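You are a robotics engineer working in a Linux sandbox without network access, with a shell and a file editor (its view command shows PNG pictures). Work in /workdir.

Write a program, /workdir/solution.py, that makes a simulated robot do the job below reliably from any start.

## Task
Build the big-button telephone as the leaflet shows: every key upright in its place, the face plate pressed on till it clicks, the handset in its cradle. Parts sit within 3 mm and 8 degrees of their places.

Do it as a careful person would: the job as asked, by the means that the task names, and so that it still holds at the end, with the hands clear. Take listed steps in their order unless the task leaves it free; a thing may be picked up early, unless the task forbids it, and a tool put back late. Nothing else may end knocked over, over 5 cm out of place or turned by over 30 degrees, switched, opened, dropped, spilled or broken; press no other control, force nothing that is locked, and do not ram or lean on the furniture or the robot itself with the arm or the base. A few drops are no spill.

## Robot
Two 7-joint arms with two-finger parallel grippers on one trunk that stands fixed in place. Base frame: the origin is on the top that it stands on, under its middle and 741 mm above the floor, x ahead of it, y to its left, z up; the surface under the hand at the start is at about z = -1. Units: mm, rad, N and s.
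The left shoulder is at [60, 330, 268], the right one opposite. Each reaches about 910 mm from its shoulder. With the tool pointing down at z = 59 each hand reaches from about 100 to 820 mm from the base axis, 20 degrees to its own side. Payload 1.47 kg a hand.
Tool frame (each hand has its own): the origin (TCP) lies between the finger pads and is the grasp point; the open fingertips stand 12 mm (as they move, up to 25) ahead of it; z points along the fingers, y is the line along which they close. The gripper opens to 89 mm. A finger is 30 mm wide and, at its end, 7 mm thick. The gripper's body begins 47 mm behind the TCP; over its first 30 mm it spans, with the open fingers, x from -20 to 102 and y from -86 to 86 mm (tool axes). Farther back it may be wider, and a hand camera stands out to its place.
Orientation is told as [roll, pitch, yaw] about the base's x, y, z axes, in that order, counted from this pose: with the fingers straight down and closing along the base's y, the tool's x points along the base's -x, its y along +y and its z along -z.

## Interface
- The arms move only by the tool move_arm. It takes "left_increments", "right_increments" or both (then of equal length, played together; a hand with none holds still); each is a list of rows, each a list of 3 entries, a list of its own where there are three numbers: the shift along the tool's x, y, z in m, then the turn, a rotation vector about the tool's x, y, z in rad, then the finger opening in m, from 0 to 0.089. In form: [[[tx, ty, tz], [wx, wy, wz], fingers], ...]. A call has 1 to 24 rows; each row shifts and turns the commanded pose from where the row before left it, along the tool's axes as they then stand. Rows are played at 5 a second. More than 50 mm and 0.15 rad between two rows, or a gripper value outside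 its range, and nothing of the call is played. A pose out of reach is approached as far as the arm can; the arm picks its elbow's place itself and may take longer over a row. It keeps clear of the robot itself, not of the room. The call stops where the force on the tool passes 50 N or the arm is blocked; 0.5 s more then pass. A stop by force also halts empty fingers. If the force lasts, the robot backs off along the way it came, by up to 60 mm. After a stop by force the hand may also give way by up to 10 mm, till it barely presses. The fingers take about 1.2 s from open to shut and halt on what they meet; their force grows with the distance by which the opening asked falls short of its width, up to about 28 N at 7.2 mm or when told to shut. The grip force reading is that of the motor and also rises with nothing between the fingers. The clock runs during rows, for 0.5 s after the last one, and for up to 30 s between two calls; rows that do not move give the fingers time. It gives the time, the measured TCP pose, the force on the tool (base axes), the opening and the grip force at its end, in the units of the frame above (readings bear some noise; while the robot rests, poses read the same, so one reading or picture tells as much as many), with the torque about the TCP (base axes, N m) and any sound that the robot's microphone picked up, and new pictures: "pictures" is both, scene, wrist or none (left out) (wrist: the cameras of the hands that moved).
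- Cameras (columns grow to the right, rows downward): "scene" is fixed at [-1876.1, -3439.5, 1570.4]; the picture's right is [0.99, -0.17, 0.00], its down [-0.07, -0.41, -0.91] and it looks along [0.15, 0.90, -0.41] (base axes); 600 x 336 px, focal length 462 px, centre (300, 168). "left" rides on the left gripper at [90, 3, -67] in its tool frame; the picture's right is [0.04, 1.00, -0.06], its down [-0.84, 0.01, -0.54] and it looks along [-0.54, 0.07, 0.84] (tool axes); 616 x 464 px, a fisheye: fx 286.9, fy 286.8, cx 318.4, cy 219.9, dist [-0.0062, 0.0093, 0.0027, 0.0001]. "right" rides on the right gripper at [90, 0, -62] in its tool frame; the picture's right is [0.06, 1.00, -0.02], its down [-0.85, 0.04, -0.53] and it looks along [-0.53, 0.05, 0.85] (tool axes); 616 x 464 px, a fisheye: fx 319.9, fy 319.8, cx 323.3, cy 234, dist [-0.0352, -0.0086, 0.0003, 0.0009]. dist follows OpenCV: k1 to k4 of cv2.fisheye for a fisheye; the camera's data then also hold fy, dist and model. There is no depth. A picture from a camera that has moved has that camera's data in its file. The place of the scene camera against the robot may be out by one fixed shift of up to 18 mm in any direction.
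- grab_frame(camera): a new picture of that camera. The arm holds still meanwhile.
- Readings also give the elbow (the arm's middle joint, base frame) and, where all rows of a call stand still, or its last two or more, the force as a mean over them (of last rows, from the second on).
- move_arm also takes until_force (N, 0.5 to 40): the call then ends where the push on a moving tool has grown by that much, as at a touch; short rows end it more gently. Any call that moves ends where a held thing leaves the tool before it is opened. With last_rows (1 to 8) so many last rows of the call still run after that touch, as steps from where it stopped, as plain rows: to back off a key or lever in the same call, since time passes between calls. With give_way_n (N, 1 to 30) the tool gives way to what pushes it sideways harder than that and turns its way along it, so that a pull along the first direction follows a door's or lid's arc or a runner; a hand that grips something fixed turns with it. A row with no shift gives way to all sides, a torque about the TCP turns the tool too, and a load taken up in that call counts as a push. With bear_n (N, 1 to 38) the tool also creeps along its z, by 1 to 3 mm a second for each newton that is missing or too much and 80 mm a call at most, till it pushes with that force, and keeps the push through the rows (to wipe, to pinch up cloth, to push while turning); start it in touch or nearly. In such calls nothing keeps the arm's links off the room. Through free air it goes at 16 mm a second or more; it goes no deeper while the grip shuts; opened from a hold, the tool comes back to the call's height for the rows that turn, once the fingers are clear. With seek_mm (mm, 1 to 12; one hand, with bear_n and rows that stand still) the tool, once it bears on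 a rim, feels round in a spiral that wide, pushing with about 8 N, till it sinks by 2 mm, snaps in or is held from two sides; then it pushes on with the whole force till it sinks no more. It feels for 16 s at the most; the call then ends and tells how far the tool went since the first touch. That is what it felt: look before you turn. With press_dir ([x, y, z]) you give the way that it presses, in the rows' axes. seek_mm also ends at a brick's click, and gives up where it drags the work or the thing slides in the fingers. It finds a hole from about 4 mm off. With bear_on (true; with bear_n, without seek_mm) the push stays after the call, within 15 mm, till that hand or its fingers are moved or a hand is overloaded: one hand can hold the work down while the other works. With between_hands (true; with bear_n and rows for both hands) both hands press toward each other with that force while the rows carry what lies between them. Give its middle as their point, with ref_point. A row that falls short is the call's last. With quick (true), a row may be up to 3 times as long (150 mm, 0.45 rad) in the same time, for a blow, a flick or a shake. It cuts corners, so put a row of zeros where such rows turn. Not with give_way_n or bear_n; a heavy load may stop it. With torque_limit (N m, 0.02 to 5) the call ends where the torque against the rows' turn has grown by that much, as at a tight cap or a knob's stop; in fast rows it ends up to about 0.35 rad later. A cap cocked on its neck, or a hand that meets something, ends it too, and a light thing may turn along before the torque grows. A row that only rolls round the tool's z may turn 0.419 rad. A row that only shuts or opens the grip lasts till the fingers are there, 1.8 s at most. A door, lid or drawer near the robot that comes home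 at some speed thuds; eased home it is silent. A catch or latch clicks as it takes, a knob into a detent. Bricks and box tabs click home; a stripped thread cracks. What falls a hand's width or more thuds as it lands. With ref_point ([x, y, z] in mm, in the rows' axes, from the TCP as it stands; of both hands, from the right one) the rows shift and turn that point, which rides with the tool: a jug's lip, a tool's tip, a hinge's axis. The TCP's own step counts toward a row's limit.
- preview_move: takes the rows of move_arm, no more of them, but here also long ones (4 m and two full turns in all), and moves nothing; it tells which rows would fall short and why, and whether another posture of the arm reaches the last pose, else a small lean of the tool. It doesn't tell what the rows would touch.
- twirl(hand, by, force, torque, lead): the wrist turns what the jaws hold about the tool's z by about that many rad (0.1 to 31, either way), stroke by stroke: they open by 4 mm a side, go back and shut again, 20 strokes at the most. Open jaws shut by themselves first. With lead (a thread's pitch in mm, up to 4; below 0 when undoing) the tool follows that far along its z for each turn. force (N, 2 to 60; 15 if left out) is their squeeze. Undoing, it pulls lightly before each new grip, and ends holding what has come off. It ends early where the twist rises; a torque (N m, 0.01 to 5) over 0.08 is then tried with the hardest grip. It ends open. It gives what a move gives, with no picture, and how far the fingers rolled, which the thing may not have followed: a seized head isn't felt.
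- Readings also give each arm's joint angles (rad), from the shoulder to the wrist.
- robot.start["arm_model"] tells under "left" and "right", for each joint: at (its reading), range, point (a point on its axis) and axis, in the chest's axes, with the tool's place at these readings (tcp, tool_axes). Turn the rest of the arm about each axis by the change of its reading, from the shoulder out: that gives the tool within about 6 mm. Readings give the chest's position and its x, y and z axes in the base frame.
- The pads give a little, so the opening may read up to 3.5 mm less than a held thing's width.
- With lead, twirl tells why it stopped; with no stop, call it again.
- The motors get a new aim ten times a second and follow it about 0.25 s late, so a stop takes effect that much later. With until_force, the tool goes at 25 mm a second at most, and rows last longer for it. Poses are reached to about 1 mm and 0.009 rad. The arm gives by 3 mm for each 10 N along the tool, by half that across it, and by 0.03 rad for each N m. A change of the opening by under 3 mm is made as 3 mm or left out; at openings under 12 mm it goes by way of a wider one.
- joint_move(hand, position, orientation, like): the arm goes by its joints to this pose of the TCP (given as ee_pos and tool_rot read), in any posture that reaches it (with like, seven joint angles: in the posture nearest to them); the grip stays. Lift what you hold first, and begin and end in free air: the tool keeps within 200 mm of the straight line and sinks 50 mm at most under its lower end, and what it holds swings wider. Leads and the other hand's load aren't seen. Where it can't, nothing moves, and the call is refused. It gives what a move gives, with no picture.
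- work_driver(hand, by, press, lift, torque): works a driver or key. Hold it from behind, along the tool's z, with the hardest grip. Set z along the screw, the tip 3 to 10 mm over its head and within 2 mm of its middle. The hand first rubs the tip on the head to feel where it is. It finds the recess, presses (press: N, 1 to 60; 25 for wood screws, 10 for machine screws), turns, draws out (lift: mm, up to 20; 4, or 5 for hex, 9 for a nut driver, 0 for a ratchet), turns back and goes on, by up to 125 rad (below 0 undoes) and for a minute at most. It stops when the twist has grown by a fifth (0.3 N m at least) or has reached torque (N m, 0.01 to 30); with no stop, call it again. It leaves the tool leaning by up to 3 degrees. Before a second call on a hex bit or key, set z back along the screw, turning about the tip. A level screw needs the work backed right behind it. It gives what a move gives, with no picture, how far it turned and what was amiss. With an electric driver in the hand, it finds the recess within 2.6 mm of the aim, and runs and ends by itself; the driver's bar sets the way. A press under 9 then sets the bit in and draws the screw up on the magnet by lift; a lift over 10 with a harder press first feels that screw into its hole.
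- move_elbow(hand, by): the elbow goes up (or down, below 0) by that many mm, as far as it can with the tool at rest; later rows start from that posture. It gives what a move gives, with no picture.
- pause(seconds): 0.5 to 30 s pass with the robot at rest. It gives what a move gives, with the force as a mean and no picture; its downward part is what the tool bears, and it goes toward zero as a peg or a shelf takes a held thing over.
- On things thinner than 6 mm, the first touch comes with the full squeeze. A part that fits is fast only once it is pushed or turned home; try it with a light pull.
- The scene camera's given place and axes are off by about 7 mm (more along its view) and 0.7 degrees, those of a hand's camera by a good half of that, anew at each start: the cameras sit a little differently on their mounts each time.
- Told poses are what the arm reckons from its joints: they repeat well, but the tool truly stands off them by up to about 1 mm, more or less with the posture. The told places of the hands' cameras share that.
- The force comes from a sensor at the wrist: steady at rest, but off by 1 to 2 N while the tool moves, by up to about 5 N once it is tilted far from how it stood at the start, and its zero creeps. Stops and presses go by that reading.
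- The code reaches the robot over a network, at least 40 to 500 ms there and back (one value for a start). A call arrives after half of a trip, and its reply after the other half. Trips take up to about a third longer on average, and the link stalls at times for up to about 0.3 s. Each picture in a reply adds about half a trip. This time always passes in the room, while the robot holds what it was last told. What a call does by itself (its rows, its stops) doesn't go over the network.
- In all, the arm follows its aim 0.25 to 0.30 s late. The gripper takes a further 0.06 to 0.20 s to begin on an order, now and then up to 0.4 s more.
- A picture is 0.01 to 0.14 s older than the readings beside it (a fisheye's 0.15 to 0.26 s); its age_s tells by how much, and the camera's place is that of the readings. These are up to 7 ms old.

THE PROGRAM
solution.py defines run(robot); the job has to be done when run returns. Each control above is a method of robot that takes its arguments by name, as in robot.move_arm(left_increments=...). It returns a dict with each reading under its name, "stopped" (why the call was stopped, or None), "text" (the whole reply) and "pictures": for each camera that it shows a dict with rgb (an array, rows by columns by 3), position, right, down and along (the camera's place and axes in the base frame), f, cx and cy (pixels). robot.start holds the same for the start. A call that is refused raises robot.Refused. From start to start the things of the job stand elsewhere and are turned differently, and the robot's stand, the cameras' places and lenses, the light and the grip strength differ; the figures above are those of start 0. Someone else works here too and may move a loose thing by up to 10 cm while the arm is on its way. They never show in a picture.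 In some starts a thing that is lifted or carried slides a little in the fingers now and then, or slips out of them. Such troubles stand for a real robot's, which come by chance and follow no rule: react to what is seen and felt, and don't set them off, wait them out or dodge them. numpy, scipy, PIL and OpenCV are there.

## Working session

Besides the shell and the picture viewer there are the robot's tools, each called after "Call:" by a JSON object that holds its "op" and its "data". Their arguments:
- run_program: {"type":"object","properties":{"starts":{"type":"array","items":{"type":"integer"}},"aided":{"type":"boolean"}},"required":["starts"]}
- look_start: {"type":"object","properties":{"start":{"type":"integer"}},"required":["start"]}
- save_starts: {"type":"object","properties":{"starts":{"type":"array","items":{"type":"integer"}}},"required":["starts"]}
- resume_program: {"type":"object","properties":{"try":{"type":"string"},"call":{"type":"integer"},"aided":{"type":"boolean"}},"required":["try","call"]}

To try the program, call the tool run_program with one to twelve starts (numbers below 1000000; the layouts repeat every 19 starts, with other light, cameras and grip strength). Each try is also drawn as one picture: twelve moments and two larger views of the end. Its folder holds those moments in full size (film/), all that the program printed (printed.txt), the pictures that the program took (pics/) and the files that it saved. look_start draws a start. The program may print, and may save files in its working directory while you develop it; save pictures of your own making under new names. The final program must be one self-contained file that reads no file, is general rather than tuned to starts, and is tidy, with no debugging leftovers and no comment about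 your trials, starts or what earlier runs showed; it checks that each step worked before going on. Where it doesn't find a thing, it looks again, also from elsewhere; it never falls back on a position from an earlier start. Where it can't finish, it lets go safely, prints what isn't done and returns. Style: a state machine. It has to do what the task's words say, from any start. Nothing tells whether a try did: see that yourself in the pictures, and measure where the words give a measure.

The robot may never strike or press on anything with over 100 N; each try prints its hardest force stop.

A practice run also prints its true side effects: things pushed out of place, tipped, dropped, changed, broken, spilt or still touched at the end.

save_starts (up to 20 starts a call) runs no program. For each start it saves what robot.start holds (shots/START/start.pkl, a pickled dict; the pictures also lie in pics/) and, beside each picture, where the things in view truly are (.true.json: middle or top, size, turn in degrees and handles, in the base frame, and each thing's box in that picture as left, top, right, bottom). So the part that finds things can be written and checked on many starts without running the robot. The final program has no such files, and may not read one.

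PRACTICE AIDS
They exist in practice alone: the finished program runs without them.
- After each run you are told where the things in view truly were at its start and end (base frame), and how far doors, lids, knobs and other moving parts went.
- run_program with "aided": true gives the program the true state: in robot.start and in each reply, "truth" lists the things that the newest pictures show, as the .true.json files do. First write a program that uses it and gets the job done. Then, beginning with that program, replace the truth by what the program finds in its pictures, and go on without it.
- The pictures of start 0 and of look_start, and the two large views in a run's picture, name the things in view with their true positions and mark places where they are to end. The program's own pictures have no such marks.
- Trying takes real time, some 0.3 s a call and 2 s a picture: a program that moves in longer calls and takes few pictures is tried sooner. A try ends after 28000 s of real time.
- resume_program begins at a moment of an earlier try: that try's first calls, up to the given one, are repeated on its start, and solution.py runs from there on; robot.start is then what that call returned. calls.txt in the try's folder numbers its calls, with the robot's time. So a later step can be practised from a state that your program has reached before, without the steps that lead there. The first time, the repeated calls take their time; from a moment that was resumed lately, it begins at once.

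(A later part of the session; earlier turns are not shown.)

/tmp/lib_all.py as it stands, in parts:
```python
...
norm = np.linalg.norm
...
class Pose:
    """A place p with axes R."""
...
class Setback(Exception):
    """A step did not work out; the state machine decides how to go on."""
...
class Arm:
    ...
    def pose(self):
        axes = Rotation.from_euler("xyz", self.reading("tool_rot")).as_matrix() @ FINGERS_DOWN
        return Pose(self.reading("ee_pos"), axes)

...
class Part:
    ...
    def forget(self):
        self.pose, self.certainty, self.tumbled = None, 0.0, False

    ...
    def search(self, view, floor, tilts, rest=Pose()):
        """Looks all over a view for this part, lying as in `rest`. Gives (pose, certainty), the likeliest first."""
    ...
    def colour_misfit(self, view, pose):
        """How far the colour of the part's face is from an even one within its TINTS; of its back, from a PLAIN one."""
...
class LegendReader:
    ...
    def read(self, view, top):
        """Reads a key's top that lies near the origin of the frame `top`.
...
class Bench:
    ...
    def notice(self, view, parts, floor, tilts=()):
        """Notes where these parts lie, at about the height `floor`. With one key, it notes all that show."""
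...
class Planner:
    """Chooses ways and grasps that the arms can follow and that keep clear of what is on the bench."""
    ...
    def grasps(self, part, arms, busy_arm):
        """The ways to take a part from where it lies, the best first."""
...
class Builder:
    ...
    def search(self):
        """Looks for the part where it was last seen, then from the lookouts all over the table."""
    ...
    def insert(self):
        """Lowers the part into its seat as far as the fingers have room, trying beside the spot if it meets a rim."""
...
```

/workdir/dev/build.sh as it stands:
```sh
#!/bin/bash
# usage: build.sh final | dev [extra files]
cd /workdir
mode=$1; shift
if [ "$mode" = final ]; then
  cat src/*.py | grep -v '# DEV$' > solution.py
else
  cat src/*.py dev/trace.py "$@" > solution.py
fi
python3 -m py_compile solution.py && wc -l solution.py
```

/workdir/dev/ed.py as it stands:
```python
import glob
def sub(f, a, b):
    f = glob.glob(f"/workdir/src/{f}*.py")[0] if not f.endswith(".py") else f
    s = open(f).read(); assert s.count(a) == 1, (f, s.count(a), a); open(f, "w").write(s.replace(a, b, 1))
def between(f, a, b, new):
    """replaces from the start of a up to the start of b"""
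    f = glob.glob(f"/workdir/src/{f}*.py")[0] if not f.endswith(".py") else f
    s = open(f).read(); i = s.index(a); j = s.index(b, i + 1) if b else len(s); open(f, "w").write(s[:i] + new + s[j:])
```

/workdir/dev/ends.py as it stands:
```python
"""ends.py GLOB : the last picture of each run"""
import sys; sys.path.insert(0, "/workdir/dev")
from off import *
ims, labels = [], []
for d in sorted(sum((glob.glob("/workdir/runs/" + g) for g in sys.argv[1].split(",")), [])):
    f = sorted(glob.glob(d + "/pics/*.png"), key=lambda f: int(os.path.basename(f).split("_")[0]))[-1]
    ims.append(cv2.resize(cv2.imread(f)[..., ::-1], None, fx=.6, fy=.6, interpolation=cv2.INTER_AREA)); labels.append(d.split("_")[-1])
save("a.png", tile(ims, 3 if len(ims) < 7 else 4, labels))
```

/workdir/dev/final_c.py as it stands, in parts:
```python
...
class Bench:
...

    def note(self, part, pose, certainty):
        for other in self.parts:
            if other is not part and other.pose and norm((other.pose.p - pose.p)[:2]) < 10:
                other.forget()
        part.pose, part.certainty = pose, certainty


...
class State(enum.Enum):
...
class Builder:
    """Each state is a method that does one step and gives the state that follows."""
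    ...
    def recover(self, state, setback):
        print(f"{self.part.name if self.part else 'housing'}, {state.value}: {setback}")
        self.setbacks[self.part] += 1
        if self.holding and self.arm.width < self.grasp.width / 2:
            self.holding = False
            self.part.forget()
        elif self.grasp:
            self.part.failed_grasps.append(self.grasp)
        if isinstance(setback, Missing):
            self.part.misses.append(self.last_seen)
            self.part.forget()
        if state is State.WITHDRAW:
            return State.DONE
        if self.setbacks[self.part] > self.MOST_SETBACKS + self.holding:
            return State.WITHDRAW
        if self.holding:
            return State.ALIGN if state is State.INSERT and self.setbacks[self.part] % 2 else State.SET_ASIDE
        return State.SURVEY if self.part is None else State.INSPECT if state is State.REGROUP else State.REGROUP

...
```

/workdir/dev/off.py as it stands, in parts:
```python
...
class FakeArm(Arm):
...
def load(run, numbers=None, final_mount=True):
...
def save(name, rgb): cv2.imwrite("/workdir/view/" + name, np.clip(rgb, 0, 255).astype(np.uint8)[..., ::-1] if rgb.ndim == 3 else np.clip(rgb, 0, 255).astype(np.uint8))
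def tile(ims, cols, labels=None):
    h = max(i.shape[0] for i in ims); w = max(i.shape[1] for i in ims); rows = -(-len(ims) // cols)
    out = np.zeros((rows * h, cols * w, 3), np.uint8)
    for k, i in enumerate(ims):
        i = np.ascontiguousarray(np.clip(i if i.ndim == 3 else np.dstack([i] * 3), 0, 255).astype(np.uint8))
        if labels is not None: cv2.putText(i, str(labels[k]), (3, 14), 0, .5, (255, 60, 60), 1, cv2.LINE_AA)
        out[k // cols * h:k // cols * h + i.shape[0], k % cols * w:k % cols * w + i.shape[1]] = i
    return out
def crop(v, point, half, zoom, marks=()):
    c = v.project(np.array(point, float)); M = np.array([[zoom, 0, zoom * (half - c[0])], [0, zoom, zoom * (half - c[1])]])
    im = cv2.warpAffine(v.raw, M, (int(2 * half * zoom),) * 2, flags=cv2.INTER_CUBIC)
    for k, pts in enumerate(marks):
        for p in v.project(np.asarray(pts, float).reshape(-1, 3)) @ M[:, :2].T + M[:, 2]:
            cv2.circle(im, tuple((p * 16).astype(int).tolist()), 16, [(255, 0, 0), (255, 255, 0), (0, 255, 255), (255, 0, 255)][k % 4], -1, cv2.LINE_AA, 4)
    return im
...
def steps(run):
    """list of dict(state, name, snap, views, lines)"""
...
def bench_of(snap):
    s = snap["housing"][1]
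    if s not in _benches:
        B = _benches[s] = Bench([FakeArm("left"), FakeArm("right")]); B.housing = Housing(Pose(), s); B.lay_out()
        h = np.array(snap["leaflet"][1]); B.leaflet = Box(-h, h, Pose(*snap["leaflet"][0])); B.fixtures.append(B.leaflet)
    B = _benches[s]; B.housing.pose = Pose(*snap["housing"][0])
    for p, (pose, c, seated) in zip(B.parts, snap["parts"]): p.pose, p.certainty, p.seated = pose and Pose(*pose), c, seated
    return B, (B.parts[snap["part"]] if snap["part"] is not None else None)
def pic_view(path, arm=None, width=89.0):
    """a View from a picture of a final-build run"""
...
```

View /workdir/runs/050_start9088/film.png

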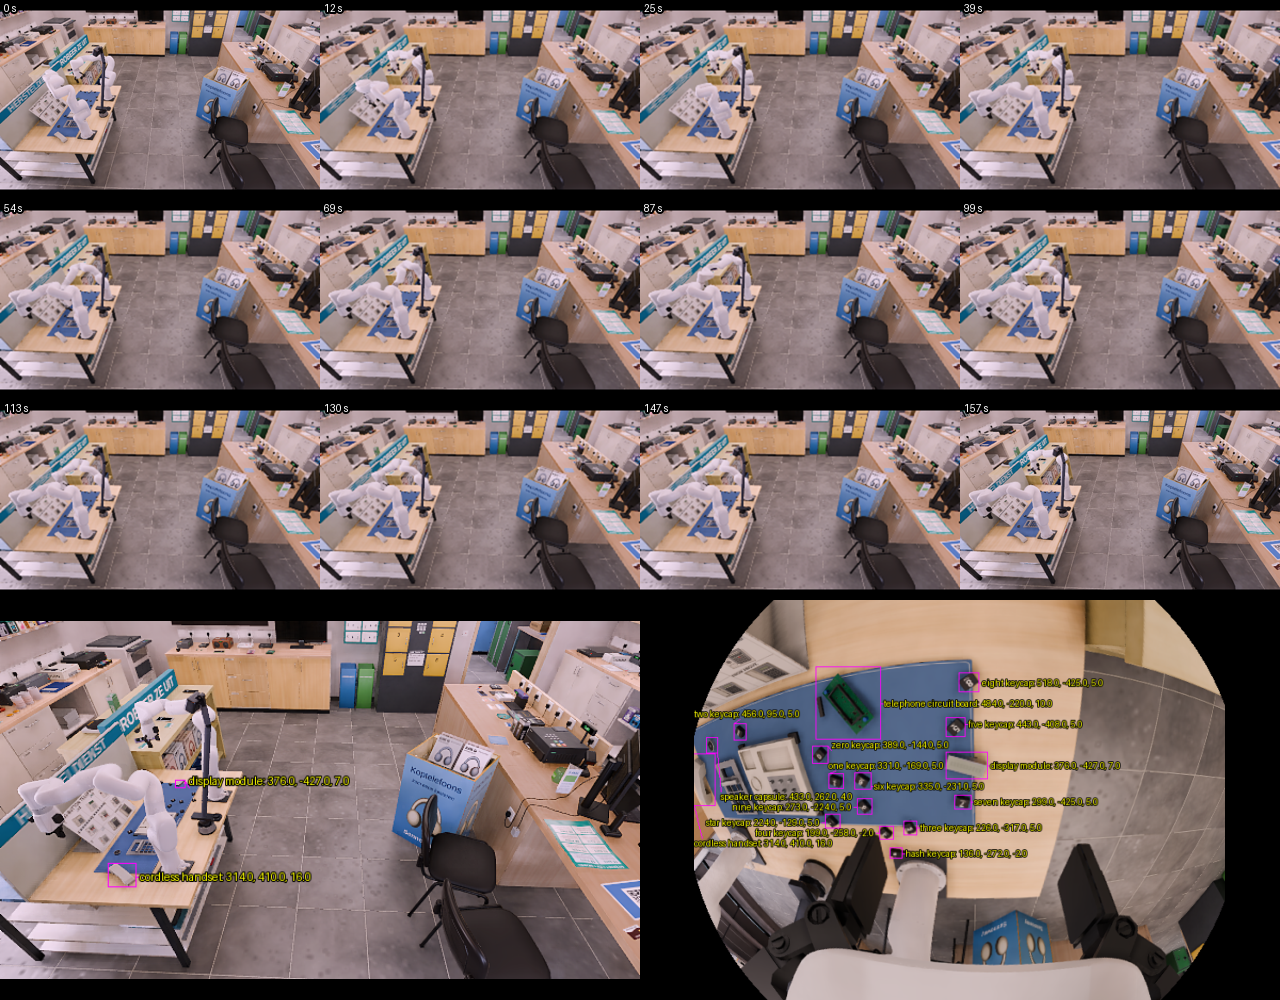

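```bash
cd /workdir && cat dev/trace.py | head -90; cat > /tmp/stop_early.py <<'E'

Builder.MOST_SETBACKS = 1
_choose = Builder.choose
def choose(self):
    s = _choose(self)
    return State.DONE if self.part is not self.bench.parts[0] else s
Builder.choose = choose
E
dev/build.sh dev /tmp/stop_early.py
```

```text
# DEV-ONLY tracing
import pickle, time, sys, io, base64, zlib
np.set_printoptions(precision=2, suppress=True, linewidth=220)
_N = [0]; _T0 = time.time(); TRUTH = {}; FRESH = {}; CALLS = [0]; STOP_AT = None
TRUE_NAME = dict(zip(["key " + c for c in "123456789*0#"], [n + " keycap" for n in "one two three four five six seven eight nine star zero hash".split()]))
TRUE_NAME.update({"circuit board": "telephone circuit board", "speaker": "speaker capsule", "display": "display module", "face plate": "face plate", "handset": "cordless handset"})
def trace(*a): print("   ", *a)
def _truth(r):
    if r.get("pictures"):
        FRESH.clear()
        for t in r.get("truth") or []: TRUTH[t["name"]] = FRESH[t["name"]] = t
def trace_error(part, pose):
    t = FRESH.get(TRUE_NAME[part.name])
    if not t or "yaw" not in t: return ""
    return "TRUE-est %s yaw %.0f tilt %.0f" % ((t["centre"] - pose(part.size * (0, 0, .5))).round(1), np.degrees(wrap(np.radians(t["yaw"]) - pose.yaw)), t["tilt"])
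def trace_move(arm, now, options):
    r = arm.reply; _truth(r); e = arm.pose.p - now[-1].p
    extra = [l for l in r["text"].split("\n") if not l.startswith(("time", "left_", "right_", "chest", "stopped", "left joints", "right joints"))]
    print("      mv", arm.side[0], "t%.1f" % r["time"], "n%d" % len(now), arm.pose.p, "rot", np.degrees(arm.reading("tool_rot")).round(1), "e", e.round(1), "F", arm.force, "w", arm.width, r[arm.side + "_grip_force"],
          "q", arm.reading("joint angles").round(1), {k: v for k, v in options.items() if k not in ("pictures", "press_dir")} or "", r["stopped"] or "", extra or "")
def trace_view(v):
    r = v.arm.reply; _truth(r)
    d = dict(picture={k: x for k, x in r["pictures"][v.arm.side].items() if k != "rgb"}, png=cv2.imencode(".png", np.asarray(r["pictures"][v.arm.side]["rgb"]))[1], side=v.arm.side,
             tool=(v.tool.p, v.tool.R), width=v.opening, mount=(v.arm.mount_error.p, v.arm.mount_error.R), truth=dict(TRUTH), time=r["time"])
    pickle.dump(d, open("w%03d.pkl" % _N[0], "wb")); v.number = _N[0]; print("      view", _N[0], trace_rest(v.arm)); _N[0] += 1
    return v
REST = False
def trace_rest(arm):
    if not REST: return ""
    r = arm.robot.pause(seconds=0.5)
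    return "rest %s %s" % (np.subtract(r[arm.side + "_ee_pos"], arm.reading("ee_pos")), np.degrees(np.subtract(r[arm.side + "_tool_rot"], arm.reading("tool_rot"))))
def _p(P): return None if P is None else (P.p.tolist(), P.R.tolist())
def snapshot(b, state):
    B = b.bench; g = b.grasp
    return dict(state=state.value, arm=b.arms.index(b.arm), arms=[(_p(a.aim), a.opening, _p(a.mount_error), _p(a.camera_in_tool), a.shoulder.tolist()) for a in b.arms],
                housing=(_p(B.housing.pose), float(B.housing.scale)), leaflet=(_p(B.fixtures[-1].pose), B.fixtures[-1].half.tolist()),
                parts=[(_p(p.pose), float(p.certainty), p.seated) for p in B.parts], part=B.parts.index(b.part) if b.part else None, holding=bool(b.holding), target=_p(b.target),
                grasp=g and (_p(g.held), float(g.width), float(g.opening)), last_seen=None if b.last_seen is None else (b.suspect if state is State.LOCATE else b.last_seen).tolist())
def restore(b, d):
    P = lambda x: None if x is None else Pose(*x); B = b.bench
    for a, (aim, o, m, c, s) in zip(b.arms, d["arms"]): a.aim, a.opening, a.mount_error, a.camera_in_tool = P(aim), o, P(m), P(c)
    b.robot.start["pictures"] = {}
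    b.arm = b.arms[d["arm"]]; B.housing = Housing(P(d["housing"][0]), d["housing"][1]); B.lay_out()
    h = np.array(d["leaflet"][1]); B.leaflet = Box(-h, h, P(d["leaflet"][0])); B.fixtures.append(B.leaflet)
    for p, (pose, c, s) in zip(B.parts, d["parts"]): p.pose, p.certainty, p.seated = P(pose), c, s
    b.part = None if d["part"] is None else B.parts[d["part"]]; b.holding = d["holding"]; b.target = P(d["target"])
    b.last_seen = b.suspect = None if d["last_seen"] is None else np.array(d["last_seen"])
    if d["grasp"] and b.part: b.grasp = Grasp(b.arm, b.part, P(d["grasp"][0]), d["grasp"][1], False)
    return State(d["state"])
def trace_state(b, state):
    t = max(a.reply["time"] for a in b.arms)
    print("##", state.value, b.part.name if b.part else "", "t%.1f cpu %.0f real %.0f" % (t, time.process_time(), time.time() - _T0))
    if b.bench.parts: open("states.txt", "a").write(repr((t, snapshot(b, state))) + "\n")
    try: return HOOK(b, state)
    except (Setback, b.robot.Refused) as e: return b.recover(state, e)
def fake_start(robot):
    pic = dict(rgb=np.zeros((4, 4, 3)), f=1, cx=0, cy=0, dist=[0] * 4, right=[1, 0, 0], down=[0, 1, 0], along=[0, 0, 1], position=[0, 0, 0])
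    robot.start["pictures"] = dict(left=pic, right=pic)
    robot.start.setdefault("arm_model", {s: dict(point=[0, [60, y, 0]]) for s, y in (("left", 330), ("right", -330))})
def HOOK(b, state): return state
def run(robot):
    _truth(robot.start)
    sys.stdout = open("log.txt", "w")
    try: MAIN(robot)
    except Exception:
        import traceback; traceback.print_exc(file=sys.stdout); print("CRASH", traceback.format_exc()[-300:], file=sys.__stdout__)
    finally:
        pickle.dump(dict(truth=TRUTH), open("end.pkl", "wb")); sys.stdout.flush(); sys.stdout = sys.__stdout__
def MAIN(robot): Builder(robot).run()

def _pose_repr(self):
    x, y, z = self.p
    return f"({x:.1f}, {y:.1f}, {z:.1f}) yaw {np.degrees(self.yaw):.1f} tilt {np.degrees(self.tilt):.1f}"
Pose.__repr__ = _pose_repr
2231 solution.py
```

View /workdir/runs/050_start9088/pics/048_right.png

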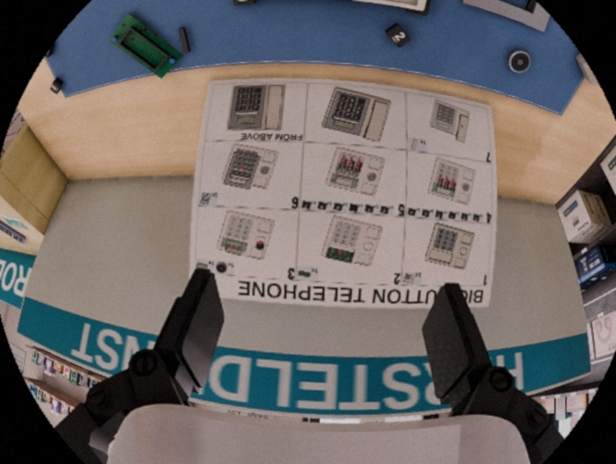

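Call:
{"op": "run_program", "data": {"starts": [9088]}}

```text
start 9088: the program ran to its end; ended at 144 s after 66 calls; force stops 0; side effects: none; picture: runs/051_start9088/film.png
truly, at the start (base frame, mm): telephone circuit board middle [484.0, -220.0, 10.0], turned -141.0 degrees; display module middle [376.0, -427.0, 7.0], turned -103.0 degrees; speaker capsule middle [433.0, 262.0, 4.0], turned -108.0 degrees; one keycap middle [331.0, -169.0, 5.0], turned 71.0 degrees; two keycap middle [456.0, 95.0, 5.0], turned 52.0 degrees; three keycap middle [226.0, -317.0, 5.0], turned -153.0 degrees; four keycap middle [199.0, -258.0, -2.0], turned 42.0 degrees; five keycap middle [443.0, -408.0, 5.0], turned 137.0 degrees; six keycap middle [335.0, -231.0, 5.0], turned 55.0 degrees; seven keycap middle [299.0, -425.0, 5.0], turned 79.0 degrees; eight keycap middle [518.0, -425.0, 5.0], turned 128.0 degrees; nine keycap middle [273.0, -224.0, 5.0], turned -146.0 degrees; star keycap middle [223.0, -129.0, 5.0], turned 32.0 degrees; zero keycap middle [389.0, -144.0, 5.0], turned 132.0 degrees; hash keycap middle [136.0, -272.0, -2.0], turned -99.0 degrees; cordless handset middle [314.0, 410.0, 16.0], turned -117.0 degrees
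truly, at the end (base frame, mm): telephone circuit board middle [387.0, -23.0, 13.0], turned -85.0 degrees; display module middle [376.0, -427.0, 7.0], turned -103.0 degrees; speaker capsule middle [433.0, 262.0, 4.0], turned -108.0 degrees; one keycap middle [331.0, -169.0, 5.0], turned 71.0 degrees; two keycap middle [456.0, 95.0, 5.0], turned 52.0 degrees; three keycap middle [226.0, -317.0, 5.0], turned -153.0 degrees; four keycap middle [199.0, -258.0, -2.0], turned 42.0 degrees; five keycap middle [443.0, -408.0, 5.0], turned 137.0 degrees; six keycap middle [335.0, -231.0, 5.0], turned 55.0 degrees; seven keycap middle [299.0, -425.0, 5.0], turned 79.0 degrees; nine keycap middle [273.0, -224.0, 5.0], turned -146.0 degrees; star keycap middle [224.0, -129.0, 5.0], turned 32.0 degrees; zero keycap middle [389.0, -144.0, 5.0], turned 132.0 degrees; hash keycap middle [136.0, -272.0, -2.0], turned -99.0 degrees; cordless handset middle [314.0, 410.0, 16.0], turned -117.0 degrees; face plate middle [297.0, 205.0, 13.0], turned -84.0 degrees
```

```bash
cd /workdir; grep -vE "^      mv" runs/051_start9088/log.txt | cut -c1-160 | head -40; grep -h "leaflet" runs/0{3,4,5}*/log.txt | awk '{print $2}' | sort -n | head -20 | tr '\n' ' '
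```

```text
## survey  t0.0 cpu 0 real 0
      view 0 
    housing [np.float64(0.97), np.float64(0.97), np.float64(0.29)] (327.4, 9.4, 25.0) yaw -86.0 tilt 0.0 0.9752183148956143
      view 1 
      view 2 
      view 3 
    CAL 0.95 (329.4, 6.3, 20.2) yaw -85.4 tilt 0.0 0.9848 [-2.79  1.09  1.2 ] [ 0.4   0.58 -0.74]
    deck felt -0.3488358309596009
      view 4 
    housing [np.float64(0.91), np.float64(0.91), np.float64(0.9)] (325.9, 2.2, 25.0) yaw -85.6 tilt 0.0 0.9585687149864349
      view 5 
      view 6 
      view 7 
    CAL 0.89 (329.0, 6.4, 20.5) yaw -85.3 tilt 0.0 0.9852 [-1.89  2.36 -4.02] [-0.43  0.86 -0.09]
    deck felt -0.6156494586431762
      view 8 
    leaflet 0.72 [541.02  64.01  -6.85] -85.1 407
    note circuit board (484.9, -220.3, 4.4) yaw -140.7 tilt 6.5 0.90
    note face plate (295.7, 205.7, 5.7) yaw -83.3 tilt 0.1 0.96
    note speaker (432.6, 261.7, -0.7) yaw 6.6 tilt 0.1 1.00
    note display (480.6, -212.8, -1.0) yaw 42.0 tilt 2.5 0.80
    note handset (314.5, 410.0, -5.7) yaw 63.8 tilt 2.7 0.98
## choose  t78.4 cpu 17 real 84
## inspect circuit board t78.4 cpu 17 real 84
## search circuit board t78.4 cpu 17 real 84
      view 9 
    note key 3 (228.0, -317.4, -2.2) yaw -152.7 tilt 0.8 0.92
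    note key 9 (274.3, -223.1, -0.4) yaw -145.2 tilt 0.7 0.97
    note key 6 (335.8, -229.5, -0.5) yaw 56.0 tilt 0.7 0.97
    note key 0 (389.2, -143.5, -0.1) yaw 132.2 tilt 0.3 0.99
    note key 1 (331.4, -168.2, 0.4) yaw 71.3 tilt 0.3 0.99
    note key * (224.6, -129.1, 0.6) yaw 32.7 tilt 0.7 0.99
      view 10 
    note key 2 (455.8, 94.4, 0.6) yaw 52.2 tilt 0.9 0.95
    note circuit board (484.6, -220.6, 4.4) yaw -140.1 tilt 6.9 0.91
## inspect circuit board t100.5 cpu 25 real 108
      view 11 
    inspect 0.95 (484.2, -220.9, 5.3) yaw -140.3 tilt 6.8
    note circuit board (484.2, -220.9, 5.3) yaw -140.3 tilt 6.8 0.95
## pick circuit board t109.9 cpu 26 real 117
0.68 0.72 0.72 0.72 0.73 0.73 0.74 0.74 0.74 0.75 0.75 0.75 0.75 0.75 0.75 0.76 0.76 0.76 0.76 0.76 
```

```bash
cd /workdir && cat > dev/t_9088.py <<'E'
import sys; sys.path.insert(0, "/workdir/dev")
from off import *
import off; off.trace_error = lambda *a: ""
S = steps("051_start9088"); snap = S[0]["snap"]; B, _ = bench_of(snap)
arms = [FakeArm("left"), FakeArm("right")]
for a, (aim, o, m, c, s) in zip(arms, snap["arms"]): a.aim = Pose(*aim); a.mount_error = Pose(*m); a.shoulder = np.array(s); a.twist_now = lambda: 0.0
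for p in B.parts: p.forget()
d = "runs/050_start9088/pics/"; ims = []
for f, a in (("030_right", 1), ("006_left", 0), ("051_right", 1), ("054_right", 1)):
    v = pic_view(d + f + ".png", arms[a]); print(f)
    B.notice(v, [p for p in B.parts if not p.pose and p not in B.keys], B.housing.floor)
    D = B.parts[2]
    if D.pose: print("display colour", D.colour_misfit(v, D.pose), getattr(D, "last", None))
    ims.append(crop(v, (484, -220, 10), 50, 3, [D.pose(D.scale * D.EDGES[:, :3])] if D.pose else []))
    if f[:3] != "030":
        P = Planner(B); b = B.parts[0]
        if b.pose:
            print("grasps", len(list(P.grasps(b, arms, arms[1]))), "display at", D.pose)
            keep, D.pose = D.pose, None; print("without display", len(list(P.grasps(b, arms, arms[1])))); D.pose = keep
            b.forget()
save("a.png", tile(ims, 4))
E
OMP_NUM_THREADS=1 python3 dev/t_9088.py
```

```text
030_right
    note circuit board (484.9, -219.9, 4.0) yaw -140.6 tilt 6.7 0.89
    note face plate (295.8, 205.8, 5.8) yaw -83.3 tilt 0.5 0.97
006_left
    note speaker (432.7, 262.1, -0.9) yaw 6.6 tilt 0.2 1.00
    note display (479.1, -211.6, 0.1) yaw 40.7 tilt 3.3 0.81
    note handset (314.6, 410.2, -5.3) yaw 63.8 tilt 2.7 0.97
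display colour 0.086201414 (np.float32(0.1987338), np.float32(0.2319727), np.float32(0.027950631), np.float32(0.121764034))
grasps 0 display at (479.1, -211.6, 0.1) yaw 40.7 tilt 3.3
without display 33
051_right
    note circuit board (484.3, -221.2, 4.4) yaw -140.4 tilt 4.6 0.99
display colour 0.72935355 (np.float32(0.14657593), np.float32(0.21073627), np.float32(0.0725294), np.float32(0.3184815))
grasps 0 display at (479.1, -211.6, 0.1) yaw 40.7 tilt 3.3
without display 33
054_right
    note circuit board (484.5, -221.3, 4.4) yaw -140.4 tilt 4.6 0.98
display colour 0.7076983 (np.float32(0.14076471), np.float32(0.20969248), np.float32(0.07244287), np.float32(0.33985367))
grasps 0 display at (479.1, -211.6, 0.1) yaw 40.7 tilt 3.3
without display 33
```

View /workdir/view/a.png

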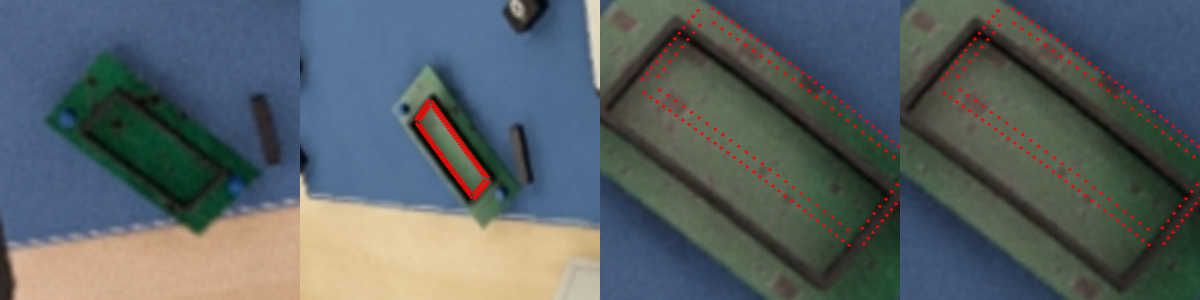

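```bash
cd /workdir && PYTHONPATH=dev python3 - <<'E'
from ed import *
sub("50", '''    def note(self, part, pose, certainty):
        for other in self.parts:
            if other is not part and other.pose and norm((other.pose.p - pose.p)[:2]) < 10:
                other.forget()
''', '''    def forget_round(self, spot, radius):
        """Forgets the parts that were thought to reach well into a circle, so that they are looked for anew."""
        for part in self.parts:
            if part.pose and norm((part.pose.p - spot)[:2]) < radius + part.size[:2].min() / 4:
                part.forget()

    def note(self, part, pose, certainty):
''')
sub("50", '''        part.pose, part.certainty = pose, certainty
''', '''        self.forget_round(pose.p, part.size[:2].min() / 4)
        part.pose, part.certainty = pose, certainty
''')
sub("70", '''            part.forget()
            raise Setback("out of reach")
''', '''            bench.forget_round(expected.p, 100)
            raise Setback("out of reach")
''')
E
grep -n "tumbled" src/*.py | grep -v "^src/47"
cat > dev/t_ins.py <<'E'
import glob, re, sys, collections, numpy as np
R = collections.defaultdict(list)
for f in sorted(sum((glob.glob('runs/%s/log.txt' % g) for g in sys.argv[1].split(",")), [])):
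    for blk in open(f).read().split("## "):
        m = re.match(r"insert (key .)", blk)
        if not m: continue
        for seg in blk.split("    over ")[1:2]:
            e, r = map(float, re.search(r"entry (\S+) rest (\S+)", seg).groups()); H = [float(x) for x in re.findall(r"height (?:after push )?(-?[\d.]+)", seg)]
            if H: R[m[1]].append((round(H[-1] - max(e - 2, r + 1), 1), f[5:-8], e, r, H))
for k, v in R.items():
    a = np.array([x[0] for x in v]); print(k, len(v), np.percentile(a, [10, 50, 90, 100]).round(1), *[x[1:] for x in v if x[0] > -0.35])
E
python3 dev/t_ins.py '036*,037*,041*,043*,046*,048*'
```

```text
src/45_parts.py:41:        self.handled = self.seated = self.tumbled = False
src/45_parts.py:46:        self.pose, self.certainty, self.tumbled = None, 0.0, False
src/45_parts.py:340:        if not self.tumbled:
src/50_bench.py:140:    def find_tumbled(self, views, key, spot):
src/50_bench.py:149:        trace("tumbled", scores, np.array(legends[best]), fits[best], trace_error(key, fits[best]))  # DEV
src/70_machine.py:290:        part.pose = bench.find_tumbled(views, part, spot) if len(views) > 1 else None
src/70_machine.py:296:        part.tumbled = bench.lies_awry(part)
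src/70_machine.py:297:        return State.PICK if part.tumbled else State.INSPECT
src/70_machine.py:301:        part, arms = self.part, self.arms if self.part.tumbled else [self.arm]
src/70_machine.py:312:        self.follow(way, opening=grasp.opening, settle=3, picture=not part.tumbled)
src/70_machine.py:313:        if not part.tumbled:
src/70_machine.py:431:        self.holding = self.part.tumbled = False
key 1 39 [-2.3 -1.5 -0.4  2.6] ('036_start239', 9.7, 5.5, [8.4, 7.4]) ('036_start242', 10.0, 5.5, [10.1, 9.8]) ('037_start5069', 9.8, 5.5, [8.7, 8.2]) ('037_start5083', 9.8, 5.5, [10.4, 10.4])
key 2 39 [-1.9 -1.1 -0.3  1.3] ('036_start238', 9.8, 7.0, [7.9]) ('037_start5042', 9.7, 6.2, [9.9, 9.0]) ('037_start5055', 9.5, 5.5, [9.0, 7.4]) ('048_start8224', 9.9, 7.0, [7.9])
key 3 39 [-2.1 -1.   0.1  0.7] ('036_start237', 9.5, 6.5, [7.4]) ('037_start5013', 9.9, 6.8, [9.4, 8.3]) ('037_start5042', 9.7, 7.0, [8.9, 8.3]) ('037_start5069', 9.8, 5.5, [9.2, 7.9]) ('041_start6044', 10.2, 7.2, [8.9, 8.7]) ('041_start6125', 9.7, 6.2, [8.6, 8.4])
key 4 38 [-2.3 -1.4 -0.6 -0.4]
key 5 38 [-2.  -1.  -0.   1.4] ('036_start243', 9.8, 6.0, [9.9, 8.5]) ('037_start5001', 9.4, 5.8, [9.6, 8.8]) ('037_start5069', 9.8, 6.8, [9.2, 8.0]) ('037_start5083', 9.8, 6.8, [9.3, 8.2]) ('043_start7221', 9.4, 7.2, [8.0]) ('046_start8023', 10.1, 7.0, [7.9]) ('046_start8124', 9.7, 6.8, [7.7])
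key 6 38 [-2.1 -1.3 -0.3  1.5] ('036_start241', 10.1, 5.5, [9.7, 9.6]) ('036_start243', 9.8, 5.8, [9.6, 8.4]) ('037_start5069', 9.8, 7.0, [9.4, 7.9]) ('043_start7221', 9.4, 6.8, [7.6]) ('043_start7241', 10.2, 6.5, [8.5, 7.9, 7.9])
key 7 38 [-2.  -1.1 -0.3  1.1] ('036_start236', 9.5, 5.8, [9.0, 7.6]) ('036_start239', 9.7, 5.5, [8.8, 8.8]) ('041_start6146', 9.5, 6.5, [7.4]) ('046_start8023', 10.1, 7.0, [7.9])
key 8 38 [-2.3 -1.1 -0.2  0.1] ('037_start5001', 9.4, 5.8, [8.7, 7.5]) ('037_start5027', 9.7, 7.5, [8.5]) ('037_start5083', 9.8, 7.0, [8.3, 7.9]) ('041_start6146', 9.5, 6.5, [8.1, 7.3]) ('043_start7161', 10.0, 7.2, [8.0]) ('043_start7221', 9.4, 6.2, [7.1])
key 9 38 [-1.9 -1.2 -0.1  1. ] ('036_start238', 9.8, 6.2, [9.1, 8.8]) ('037_start5001', 9.4, 6.8, [7.7]) ('037_start5013', 9.9, 7.2, [8.2]) ('043_start7161', 10.0, 6.2, [9.0, 8.9]) ('043_start7281', 9.5, 6.8, [8.0, 7.9])
key * 38 [-2.1 -1.3 -0.2  0.7] ('036_start237', 9.5, 6.5, [7.4]) ('036_start241', 10.1, 5.5, [9.5, 7.9]) ('037_start5001', 9.4, 6.8, [7.7]) ('037_start5083', 9.8, 5.5, [9.6, 8.5]) ('041_start6146', 9.5, 6.5, [7.2]) ('048_start8204', 9.8, 6.8, [8.8, 7.6])
key 0 38 [-2.5 -1.  -0.4  1.2] ('037_start5027', 9.7, 6.0, [9.2, 8.9]) ('041_start6146', 9.5, 5.8, [7.2]) ('043_start7161', 10.0, 7.0, [8.5, 8.4]) ('048_start8224', 9.9, 7.2, [8.1])
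key # 38 [-2.1 -0.8  0.1  1.5] ('036_start236', 9.5, 5.5, [7.5, 7.4]) ('036_start237', 9.5, 6.2, [9.1, 9.0]) ('036_start238', 9.8, 7.2, [9.0, 8.4]) ('036_start241', 10.1, 7.0, [7.9]) ('036_start242', 10.0, 6.0, [7.8, 7.7]) ('037_start5001', 9.4, 6.5, [8.1, 7.6]) ('037_start5013', 9.9, 6.5, [10.4, 9.3]) ('043_start7161', 10.0, 6.2, [8.8, 8.7])
```

```bash
cd /workdir && PYTHONPATH=dev python3 - <<'E'
from ed import *
sub("50", '''Forgets the parts that were thought to reach well into a circle, so that they are looked for anew.''', '''Forgets the parts that were thought to lie so near a spot, so that they are looked for anew.''')
sub("50", " < radius + part.size[:2].min() / 4:", " < radius:")
sub("50", "self.forget_round(pose.p, part.size[:2].min() / 4)", "self.forget_round(pose.p, part.size[:2].min() / 2)")
sub("70", "bench.forget_round(expected.p, 100)", "bench.forget_round(expected.p, 150)")
E
tail -14 src/50_bench.py; OMP_NUM_THREADS=1 python3 dev/t_9088.py; python3 dev/ends.py '050*'; grep -n "" runs/050_start9068/printed.txt; ls runs/050_start9068/pics | grep png | tr '\n' ' '
```

```text
                    if certainty > part.least_certainty and self.could_lie(view, part, pose):
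                        self.note(part, pose, certainty)
                        break

    def forget_round(self, spot, radius):
        """Forgets the parts that were thought to lie so near a spot, so that they are looked for anew."""
        for part in self.parts:
            if part.pose and norm((part.pose.p - spot)[:2]) < radius:
                part.forget()

    def note(self, part, pose, certainty):
        trace("note", part.name, pose, "%.2f" % certainty) if not part.pose or norm(part.pose.p - pose.p) > 6 else None  # DEV
        self.forget_round(pose.p, part.size[:2].min() / 2)
        part.pose, part.certainty = pose, certainty
030_right
    note circuit board (484.9, -219.9, 4.0) yaw -140.6 tilt 6.7 0.89
    note face plate (295.8, 205.8, 5.8) yaw -83.3 tilt 0.5 0.97
006_left
    note speaker (432.7, 262.1, -0.9) yaw 6.6 tilt 0.2 1.00
    note display (479.1, -211.6, 0.1) yaw 40.7 tilt 3.3 0.81
    note handset (314.6, 410.2, -5.3) yaw 63.8 tilt 2.7 0.97
display colour 0.086201414 (np.float32(0.1987338), np.float32(0.2319727), np.float32(0.027950631), np.float32(0.121764034))
051_right
    note circuit board (484.3, -221.2, 4.4) yaw -140.4 tilt 4.6 0.99
grasps 33 display at None
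without display 33
054_right
    note circuit board (484.5, -221.3, 4.4) yaw -140.4 tilt 4.6 0.98
grasps 33 display at None
without display 33
1:key 4, pick: the fingers met something
2:key 6, pick: it has moved
000_left.png 000_right.png 000_scene.png 006_left.png 009_left.png 011_left.png 014_left.png 030_right.png 032_right.png 035_right.png 037_right.png 048_right.png 051_right.png 055_right.png 062_right.png 077_right.png 079_right.png 082_right.png 085_right.png 087_right.png 090_right.png 101_left.png 103_left.png 105_left.png 109_left.png 115_left.png 132_left.png 140_right.png 143_right.png 149_right.png 163_right.png 165_right.png 168_right.png 175_right.png 196_right.png 198_right.png 201_right.png 207_right.png 227_right.png 229_right.png 232_right.png 239_right.png 255_right.png 263_left.png 266_left.png 270_left.png 273_left.png 282_left.png 303_left.png 306_left.png 309_left.png 315_left.png 335_left.png 337_left.png 341_left.png 343_left.png 349_right.png 353_right.png 359_right.png 378_right.png 384_left.png 388_left.png 395_left.png 412_left.png 414_left.png 417_left.png 424_left.png 446_left.png 448_left.png 451_left.png 464_left.png 467_left.png 473_left.png 491_left.png 493_left.png 496_left.png 502_left.png 518_left.png 520_left.png 523_left.png 529_left.png 545_left.png 548_left.png 551_left.png 558_left.png 574_left.png 576_left.png 579_left.png 586_left.png 609_left.png 611_left.png 614_left.png 620_left.png 637_left.png 
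```

View /workdir/view/a.png

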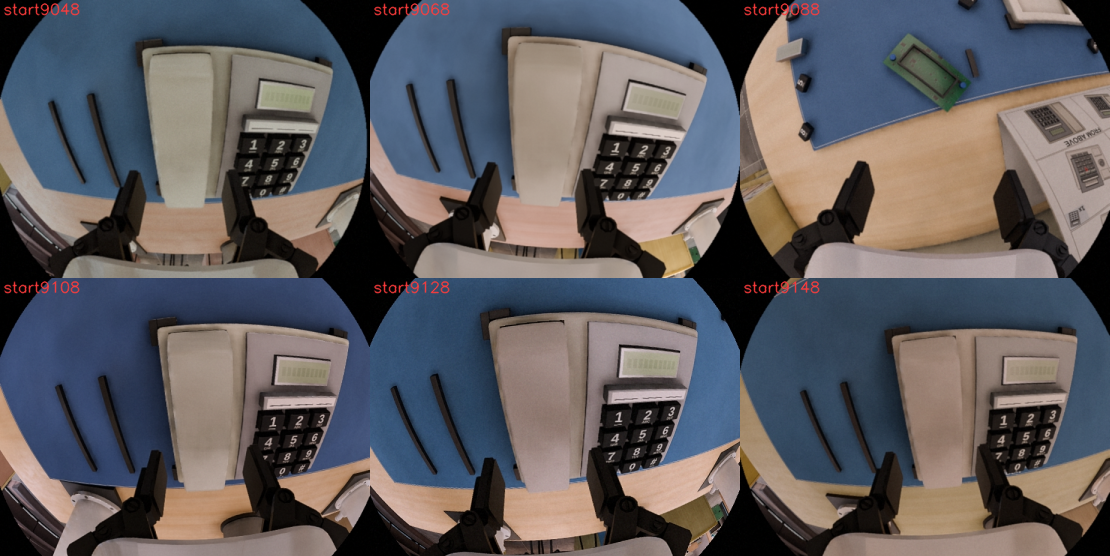

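```bash
cd /workdir && python3 - <<'E'
import sys; sys.path.insert(0, "/workdir/dev")
from off import *
import json
d = "runs/050_start9068/pics/"; F = "337_left 341_left 343_left 349_right 353_right 359_right".split()
for f in F: print(f, np.round(json.load(open(d + f + ".json"))["position"]))
save("a.png", tile([cv2.resize(cv2.imread(d + f + ".png")[..., ::-1], None, fx=.7, fy=.7, interpolation=cv2.INTER_AREA) for f in F], 3, F))
E
```

```text
337_left [503. -40. 143.]
341_left [535. -97. 119.]
343_left [519. -15. 224.]
349_right [498.  60. 142.]
353_right [553. 106. 121.]
359_right [214.  43. 144.]
```

View /workdir/view/a.png

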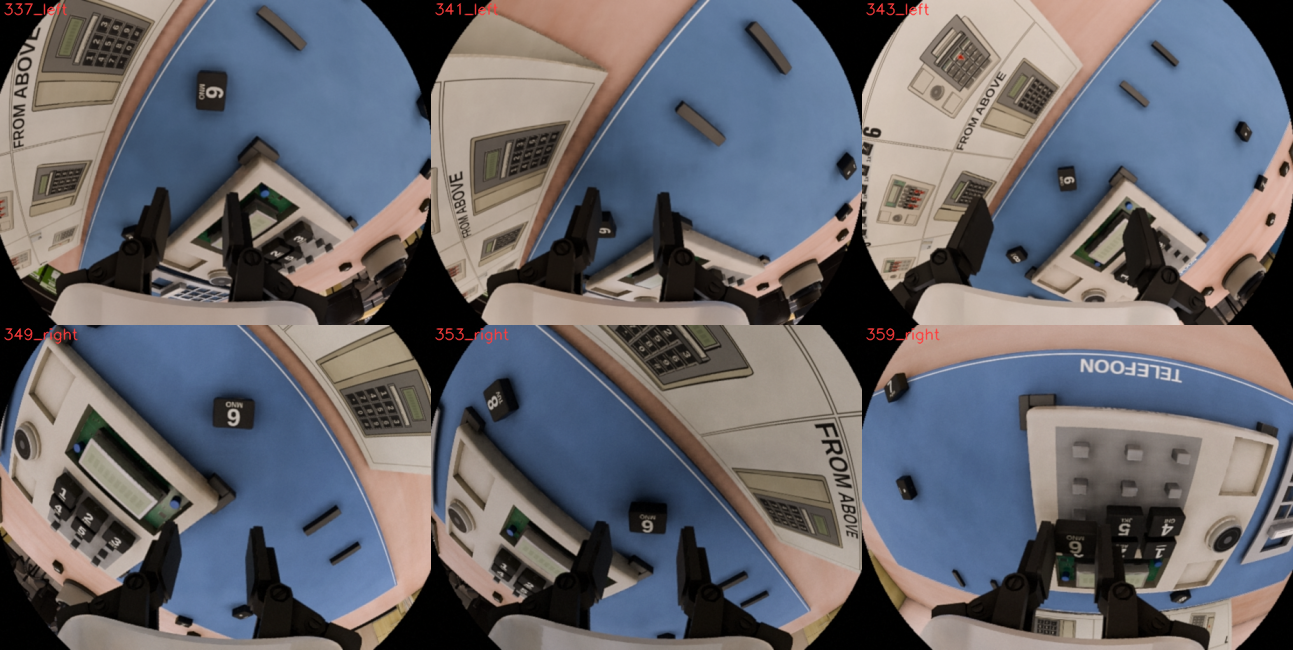

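```bash
cd /workdir && python3 - <<'E'
import sys; sys.path.insert(0, "/workdir/dev")
from off import *
import json
d = "runs/050_start9068/pics/"; F = "263_left 266_left 270_left 273_left".split()
for f in F: print(f, np.round(json.load(open(d + f + ".json"))["position"]))
save("a.png", tile([cv2.resize(cv2.imread(d + f + ".png")[..., ::-1], None, fx=.8, fy=.8, interpolation=cv2.INTER_AREA) for f in F], 2, F))
E
```

```text
263_left [  30. -115.  140.]
266_left [  27. -114.  110.]
270_left [  23. -104.  127.]
273_left [  24. -104.   96.]
```

View /workdir/view/a.png

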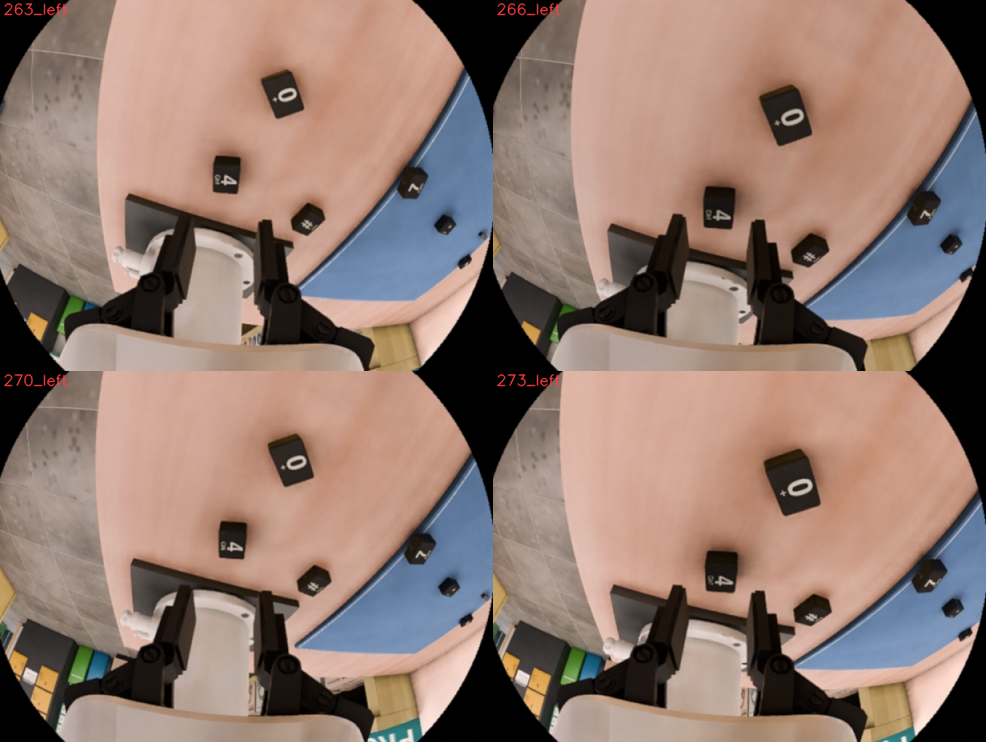

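```bash
cd /workdir && cat runs/050_start9068/pics/266_left.json; echo; sed -n 232,262p runs/050_start9068/calls.txt | tr '\n' ';'; cat runs/047_start8044/solution.py
```

```text
{"position": [27.0, -114.3, 110.0], "right": [0.9347, 0.3543, -0.0305], "down": [0.3052, -0.7552, 0.58], "along": [0.1824, -0.5514, -0.814], "f": 282.6, "cx": 300.8, "cy": 234.0, "fy": 282.5, "dist": [-0.0075, 0.0074, -0.001, 0.0006], "model": "fisheye", "age_s": 0.195}
232 368.8 s move_arm;233 369.2 s preview_move;234 369.2 s preview_move;235 370.8 s move_arm;236 371.7 s move_arm;237 373.1 s move_arm;238 374.5 s move_arm;239 375.5 s move_arm;240 375.6 s preview_move;241 380.9 s move_arm;242 386.3 s move_arm;243 387.5 s move_arm;244 388.8 s move_arm;245 389.7 s move_arm;246 390.9 s move_arm;247 392.5 s move_arm;248 394.1 s move_arm;249 395.7 s move_arm;250 396.5 s move_arm;251 397.5 s move_arm;252 398.4 s move_arm;253 399.6 s move_arm;254 401.1 s move_arm;255 402.6 s move_arm;256 404.2 s move_arm;257 405.8 s move_arm;258 407.4 s move_arm;259 408.9 s move_arm;260 410.5 s move_arm;261 412.1 s move_arm;262 412.9 s move_arm;def run(robot):
    print(robot.start.get("stopped"))
    print("\n".join(l for l in robot.start["text"].split("\n") if "joint" not in l and "chest" not in l and "elbow" not in l))
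```

```bash
cd /workdir && sed -n 222,232p runs/050_start9068/calls.txt | tr '\n' ';'; cat > solution.py <<'E'
def run(robot):
    print(robot.start.get("stopped"))
    print("\n".join(l for l in robot.start["text"].split("\n") if "chest" not in l))
E
```

```text
222 352.8 s joint_move;223 352.9 s preview_move;224 358.3 s move_arm;225 361.5 s move_arm;226 361.9 s preview_move;227 362.0 s preview_move;228 363.8 s move_arm;229 365.5 s move_arm;230 366.6 s move_arm;231 366.8 s preview_move;232 368.8 s move_arm;
```

Call:
{"op": "resume_program", "data": {"try": "050_start9068", "call": 230}}

```text
start 9068: the program ran to its end; ended at 367 s after 0 calls; force stops 0; side effects: none; picture: runs/052_start9068/film.png
truly, at the start (base frame, mm): telephone circuit board middle [479.0, -116.0, 11.0], turned -93.0 degrees; display module middle [465.0, -305.0, 8.0], turned 36.0 degrees; speaker capsule middle [475.0, 360.0, 5.0], turned 4.0 degrees; one keycap middle [459.0, 37.0, 6.0], turned -66.0 degrees; two keycap middle [319.0, -49.0, 6.0], turned 163.0 degrees; three keycap middle [394.0, -207.0, 6.0], turned -19.0 degrees; five keycap middle [509.0, -212.0, 6.0], turned 55.0 degrees; six keycap middle [489.0, -15.0, 6.0], turned 123.0 degrees; seven keycap middle [200.0, -146.0, 6.0], turned 110.0 degrees; eight keycap middle [467.0, 185.0, 6.0], turned 64.0 degrees; star keycap middle [312.0, -167.0, 6.0], turned 5.0 degrees; hash keycap middle [132.0, -225.0, -2.0], turned 81.0 degrees; cordless handset middle [345.0, 500.0, 20.0], turned -69.0 degrees; face plate middle [311.0, 316.0, 15.0], turned -88.0 degrees; telephone leaflet middle [633.0, 133.0, 119.0], turned -89.0 degrees; telephone base middle [330.0, 106.0, 16.0], turned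 -90.0 degrees
truly, at the end (base frame, mm): telephone circuit board middle [387.0, 71.0, 14.0], turned -90.0 degrees; display module middle [387.0, 72.0, 20.0], turned 90.0 degrees; speaker capsule middle [330.0, 176.0, 26.0], turned -38.0 degrees; one keycap middle [335.0, 104.0, 29.0], turned -90.0 degrees; two keycap middle [335.0, 71.0, 29.0], turned -89.0 degrees; three keycap middle [335.0, 39.0, 29.0], turned -90.0 degrees; five keycap middle [509.0, -212.0, 6.0], turned 55.0 degrees; six keycap middle [489.0, -15.0, 6.0], turned 123.0 degrees; seven keycap middle [200.0, -146.0, 6.0], turned 110.0 degrees; eight keycap middle [467.0, 185.0, 6.0], turned 64.0 degrees; nine keycap middle [60.0, 81.0, -2.0], turned -158.0 degrees; star keycap middle [312.0, -167.0, 6.0], turned 5.0 degrees; zero keycap middle [61.0, -134.0, -2.0], turned -45.0 degrees; hash keycap middle [132.0, -225.0, -2.0], turned 81.0 degrees; cordless handset middle [345.0, 500.0, 20.0], turned -69.0 degrees; face plate middle [311.0, 316.0, 15.0], turned -88.0 degrees
None
time: 366.6
left_ee_pos: [50.2, -207.6, 37.5]
left_tool_rot: [-0.002, -0.005, -1.281]
left_contact_force: [-0.2, -0.1, 0.3]
left_wrist_torque: [0.02, -0.02, 0.02]
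left_gripper_width: 35.6
left_grip_force: 0.1
left_joint angles: [1.878, 0.515, -0.304, 1.965, 0.232, 0.689, -2.991]
left_elbow: [18.1, 146.0, 499.1]
left hand out of reach, approached as far as the arm can: row 2 (row 2: the arm would meet the robot's body; short by 7.0 mm and 0.0 rad)
right_ee_pos: [480.0, -440.9, 328.1]
right_tool_rot: [0.0, -0.005, -3.138]
right_contact_force: [-0.2, 0.2, -0.2]
right_wrist_torque: [-0.03, -0.03, 0.0]
right_gripper_width: 59.6
right_grip_force: 0.1
right_joint angles: [2.215, 0.185, -2.536, 1.913, 0.105, 1.388, -0.351]
right_elbow: [77.1, -303.0, 564.2]
left joints allow a turn about the tool's z of: [0.873, -0.524]
```

```bash
cd /workdir && PYTHONPATH=dev python3 - <<'E'
from ed import *
sub("70", "the fingers met something", "the fingers do not get down to it")
E
dev/build.sh final && cp solution.py dev/final_d.py; awk 'length>120' solution.py | wc -l; grep -nE "trace|DEV|truth|open\(|pickle" solution.py; diff dev/final_c.py solution.py
```

```text
2121 solution.py
0
1355a1356,1361
>     def forget_round(self, spot, radius):
>         """Forgets the parts that were thought to lie so near a spot, so that they are looked for anew."""
>         for part in self.parts:
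>             if part.pose and norm((part.pose.p - spot)[:2]) < radius:
>                 part.forget()
> 
1357,1359c1363
<         for other in self.parts:
<             if other is not part and other.pose and norm((other.pose.p - pose.p)[:2]) < 10:
<                 other.forget()
---
>         self.forget_round(pose.p, part.size[:2].min() / 2)
1854c1858
<             part.forget()
---
>             bench.forget_round(expected.p, 150)
1909c1913
<                 raise Setback("the fingers met something")
---
>                 raise Setback("the fingers do not get down to it")
```

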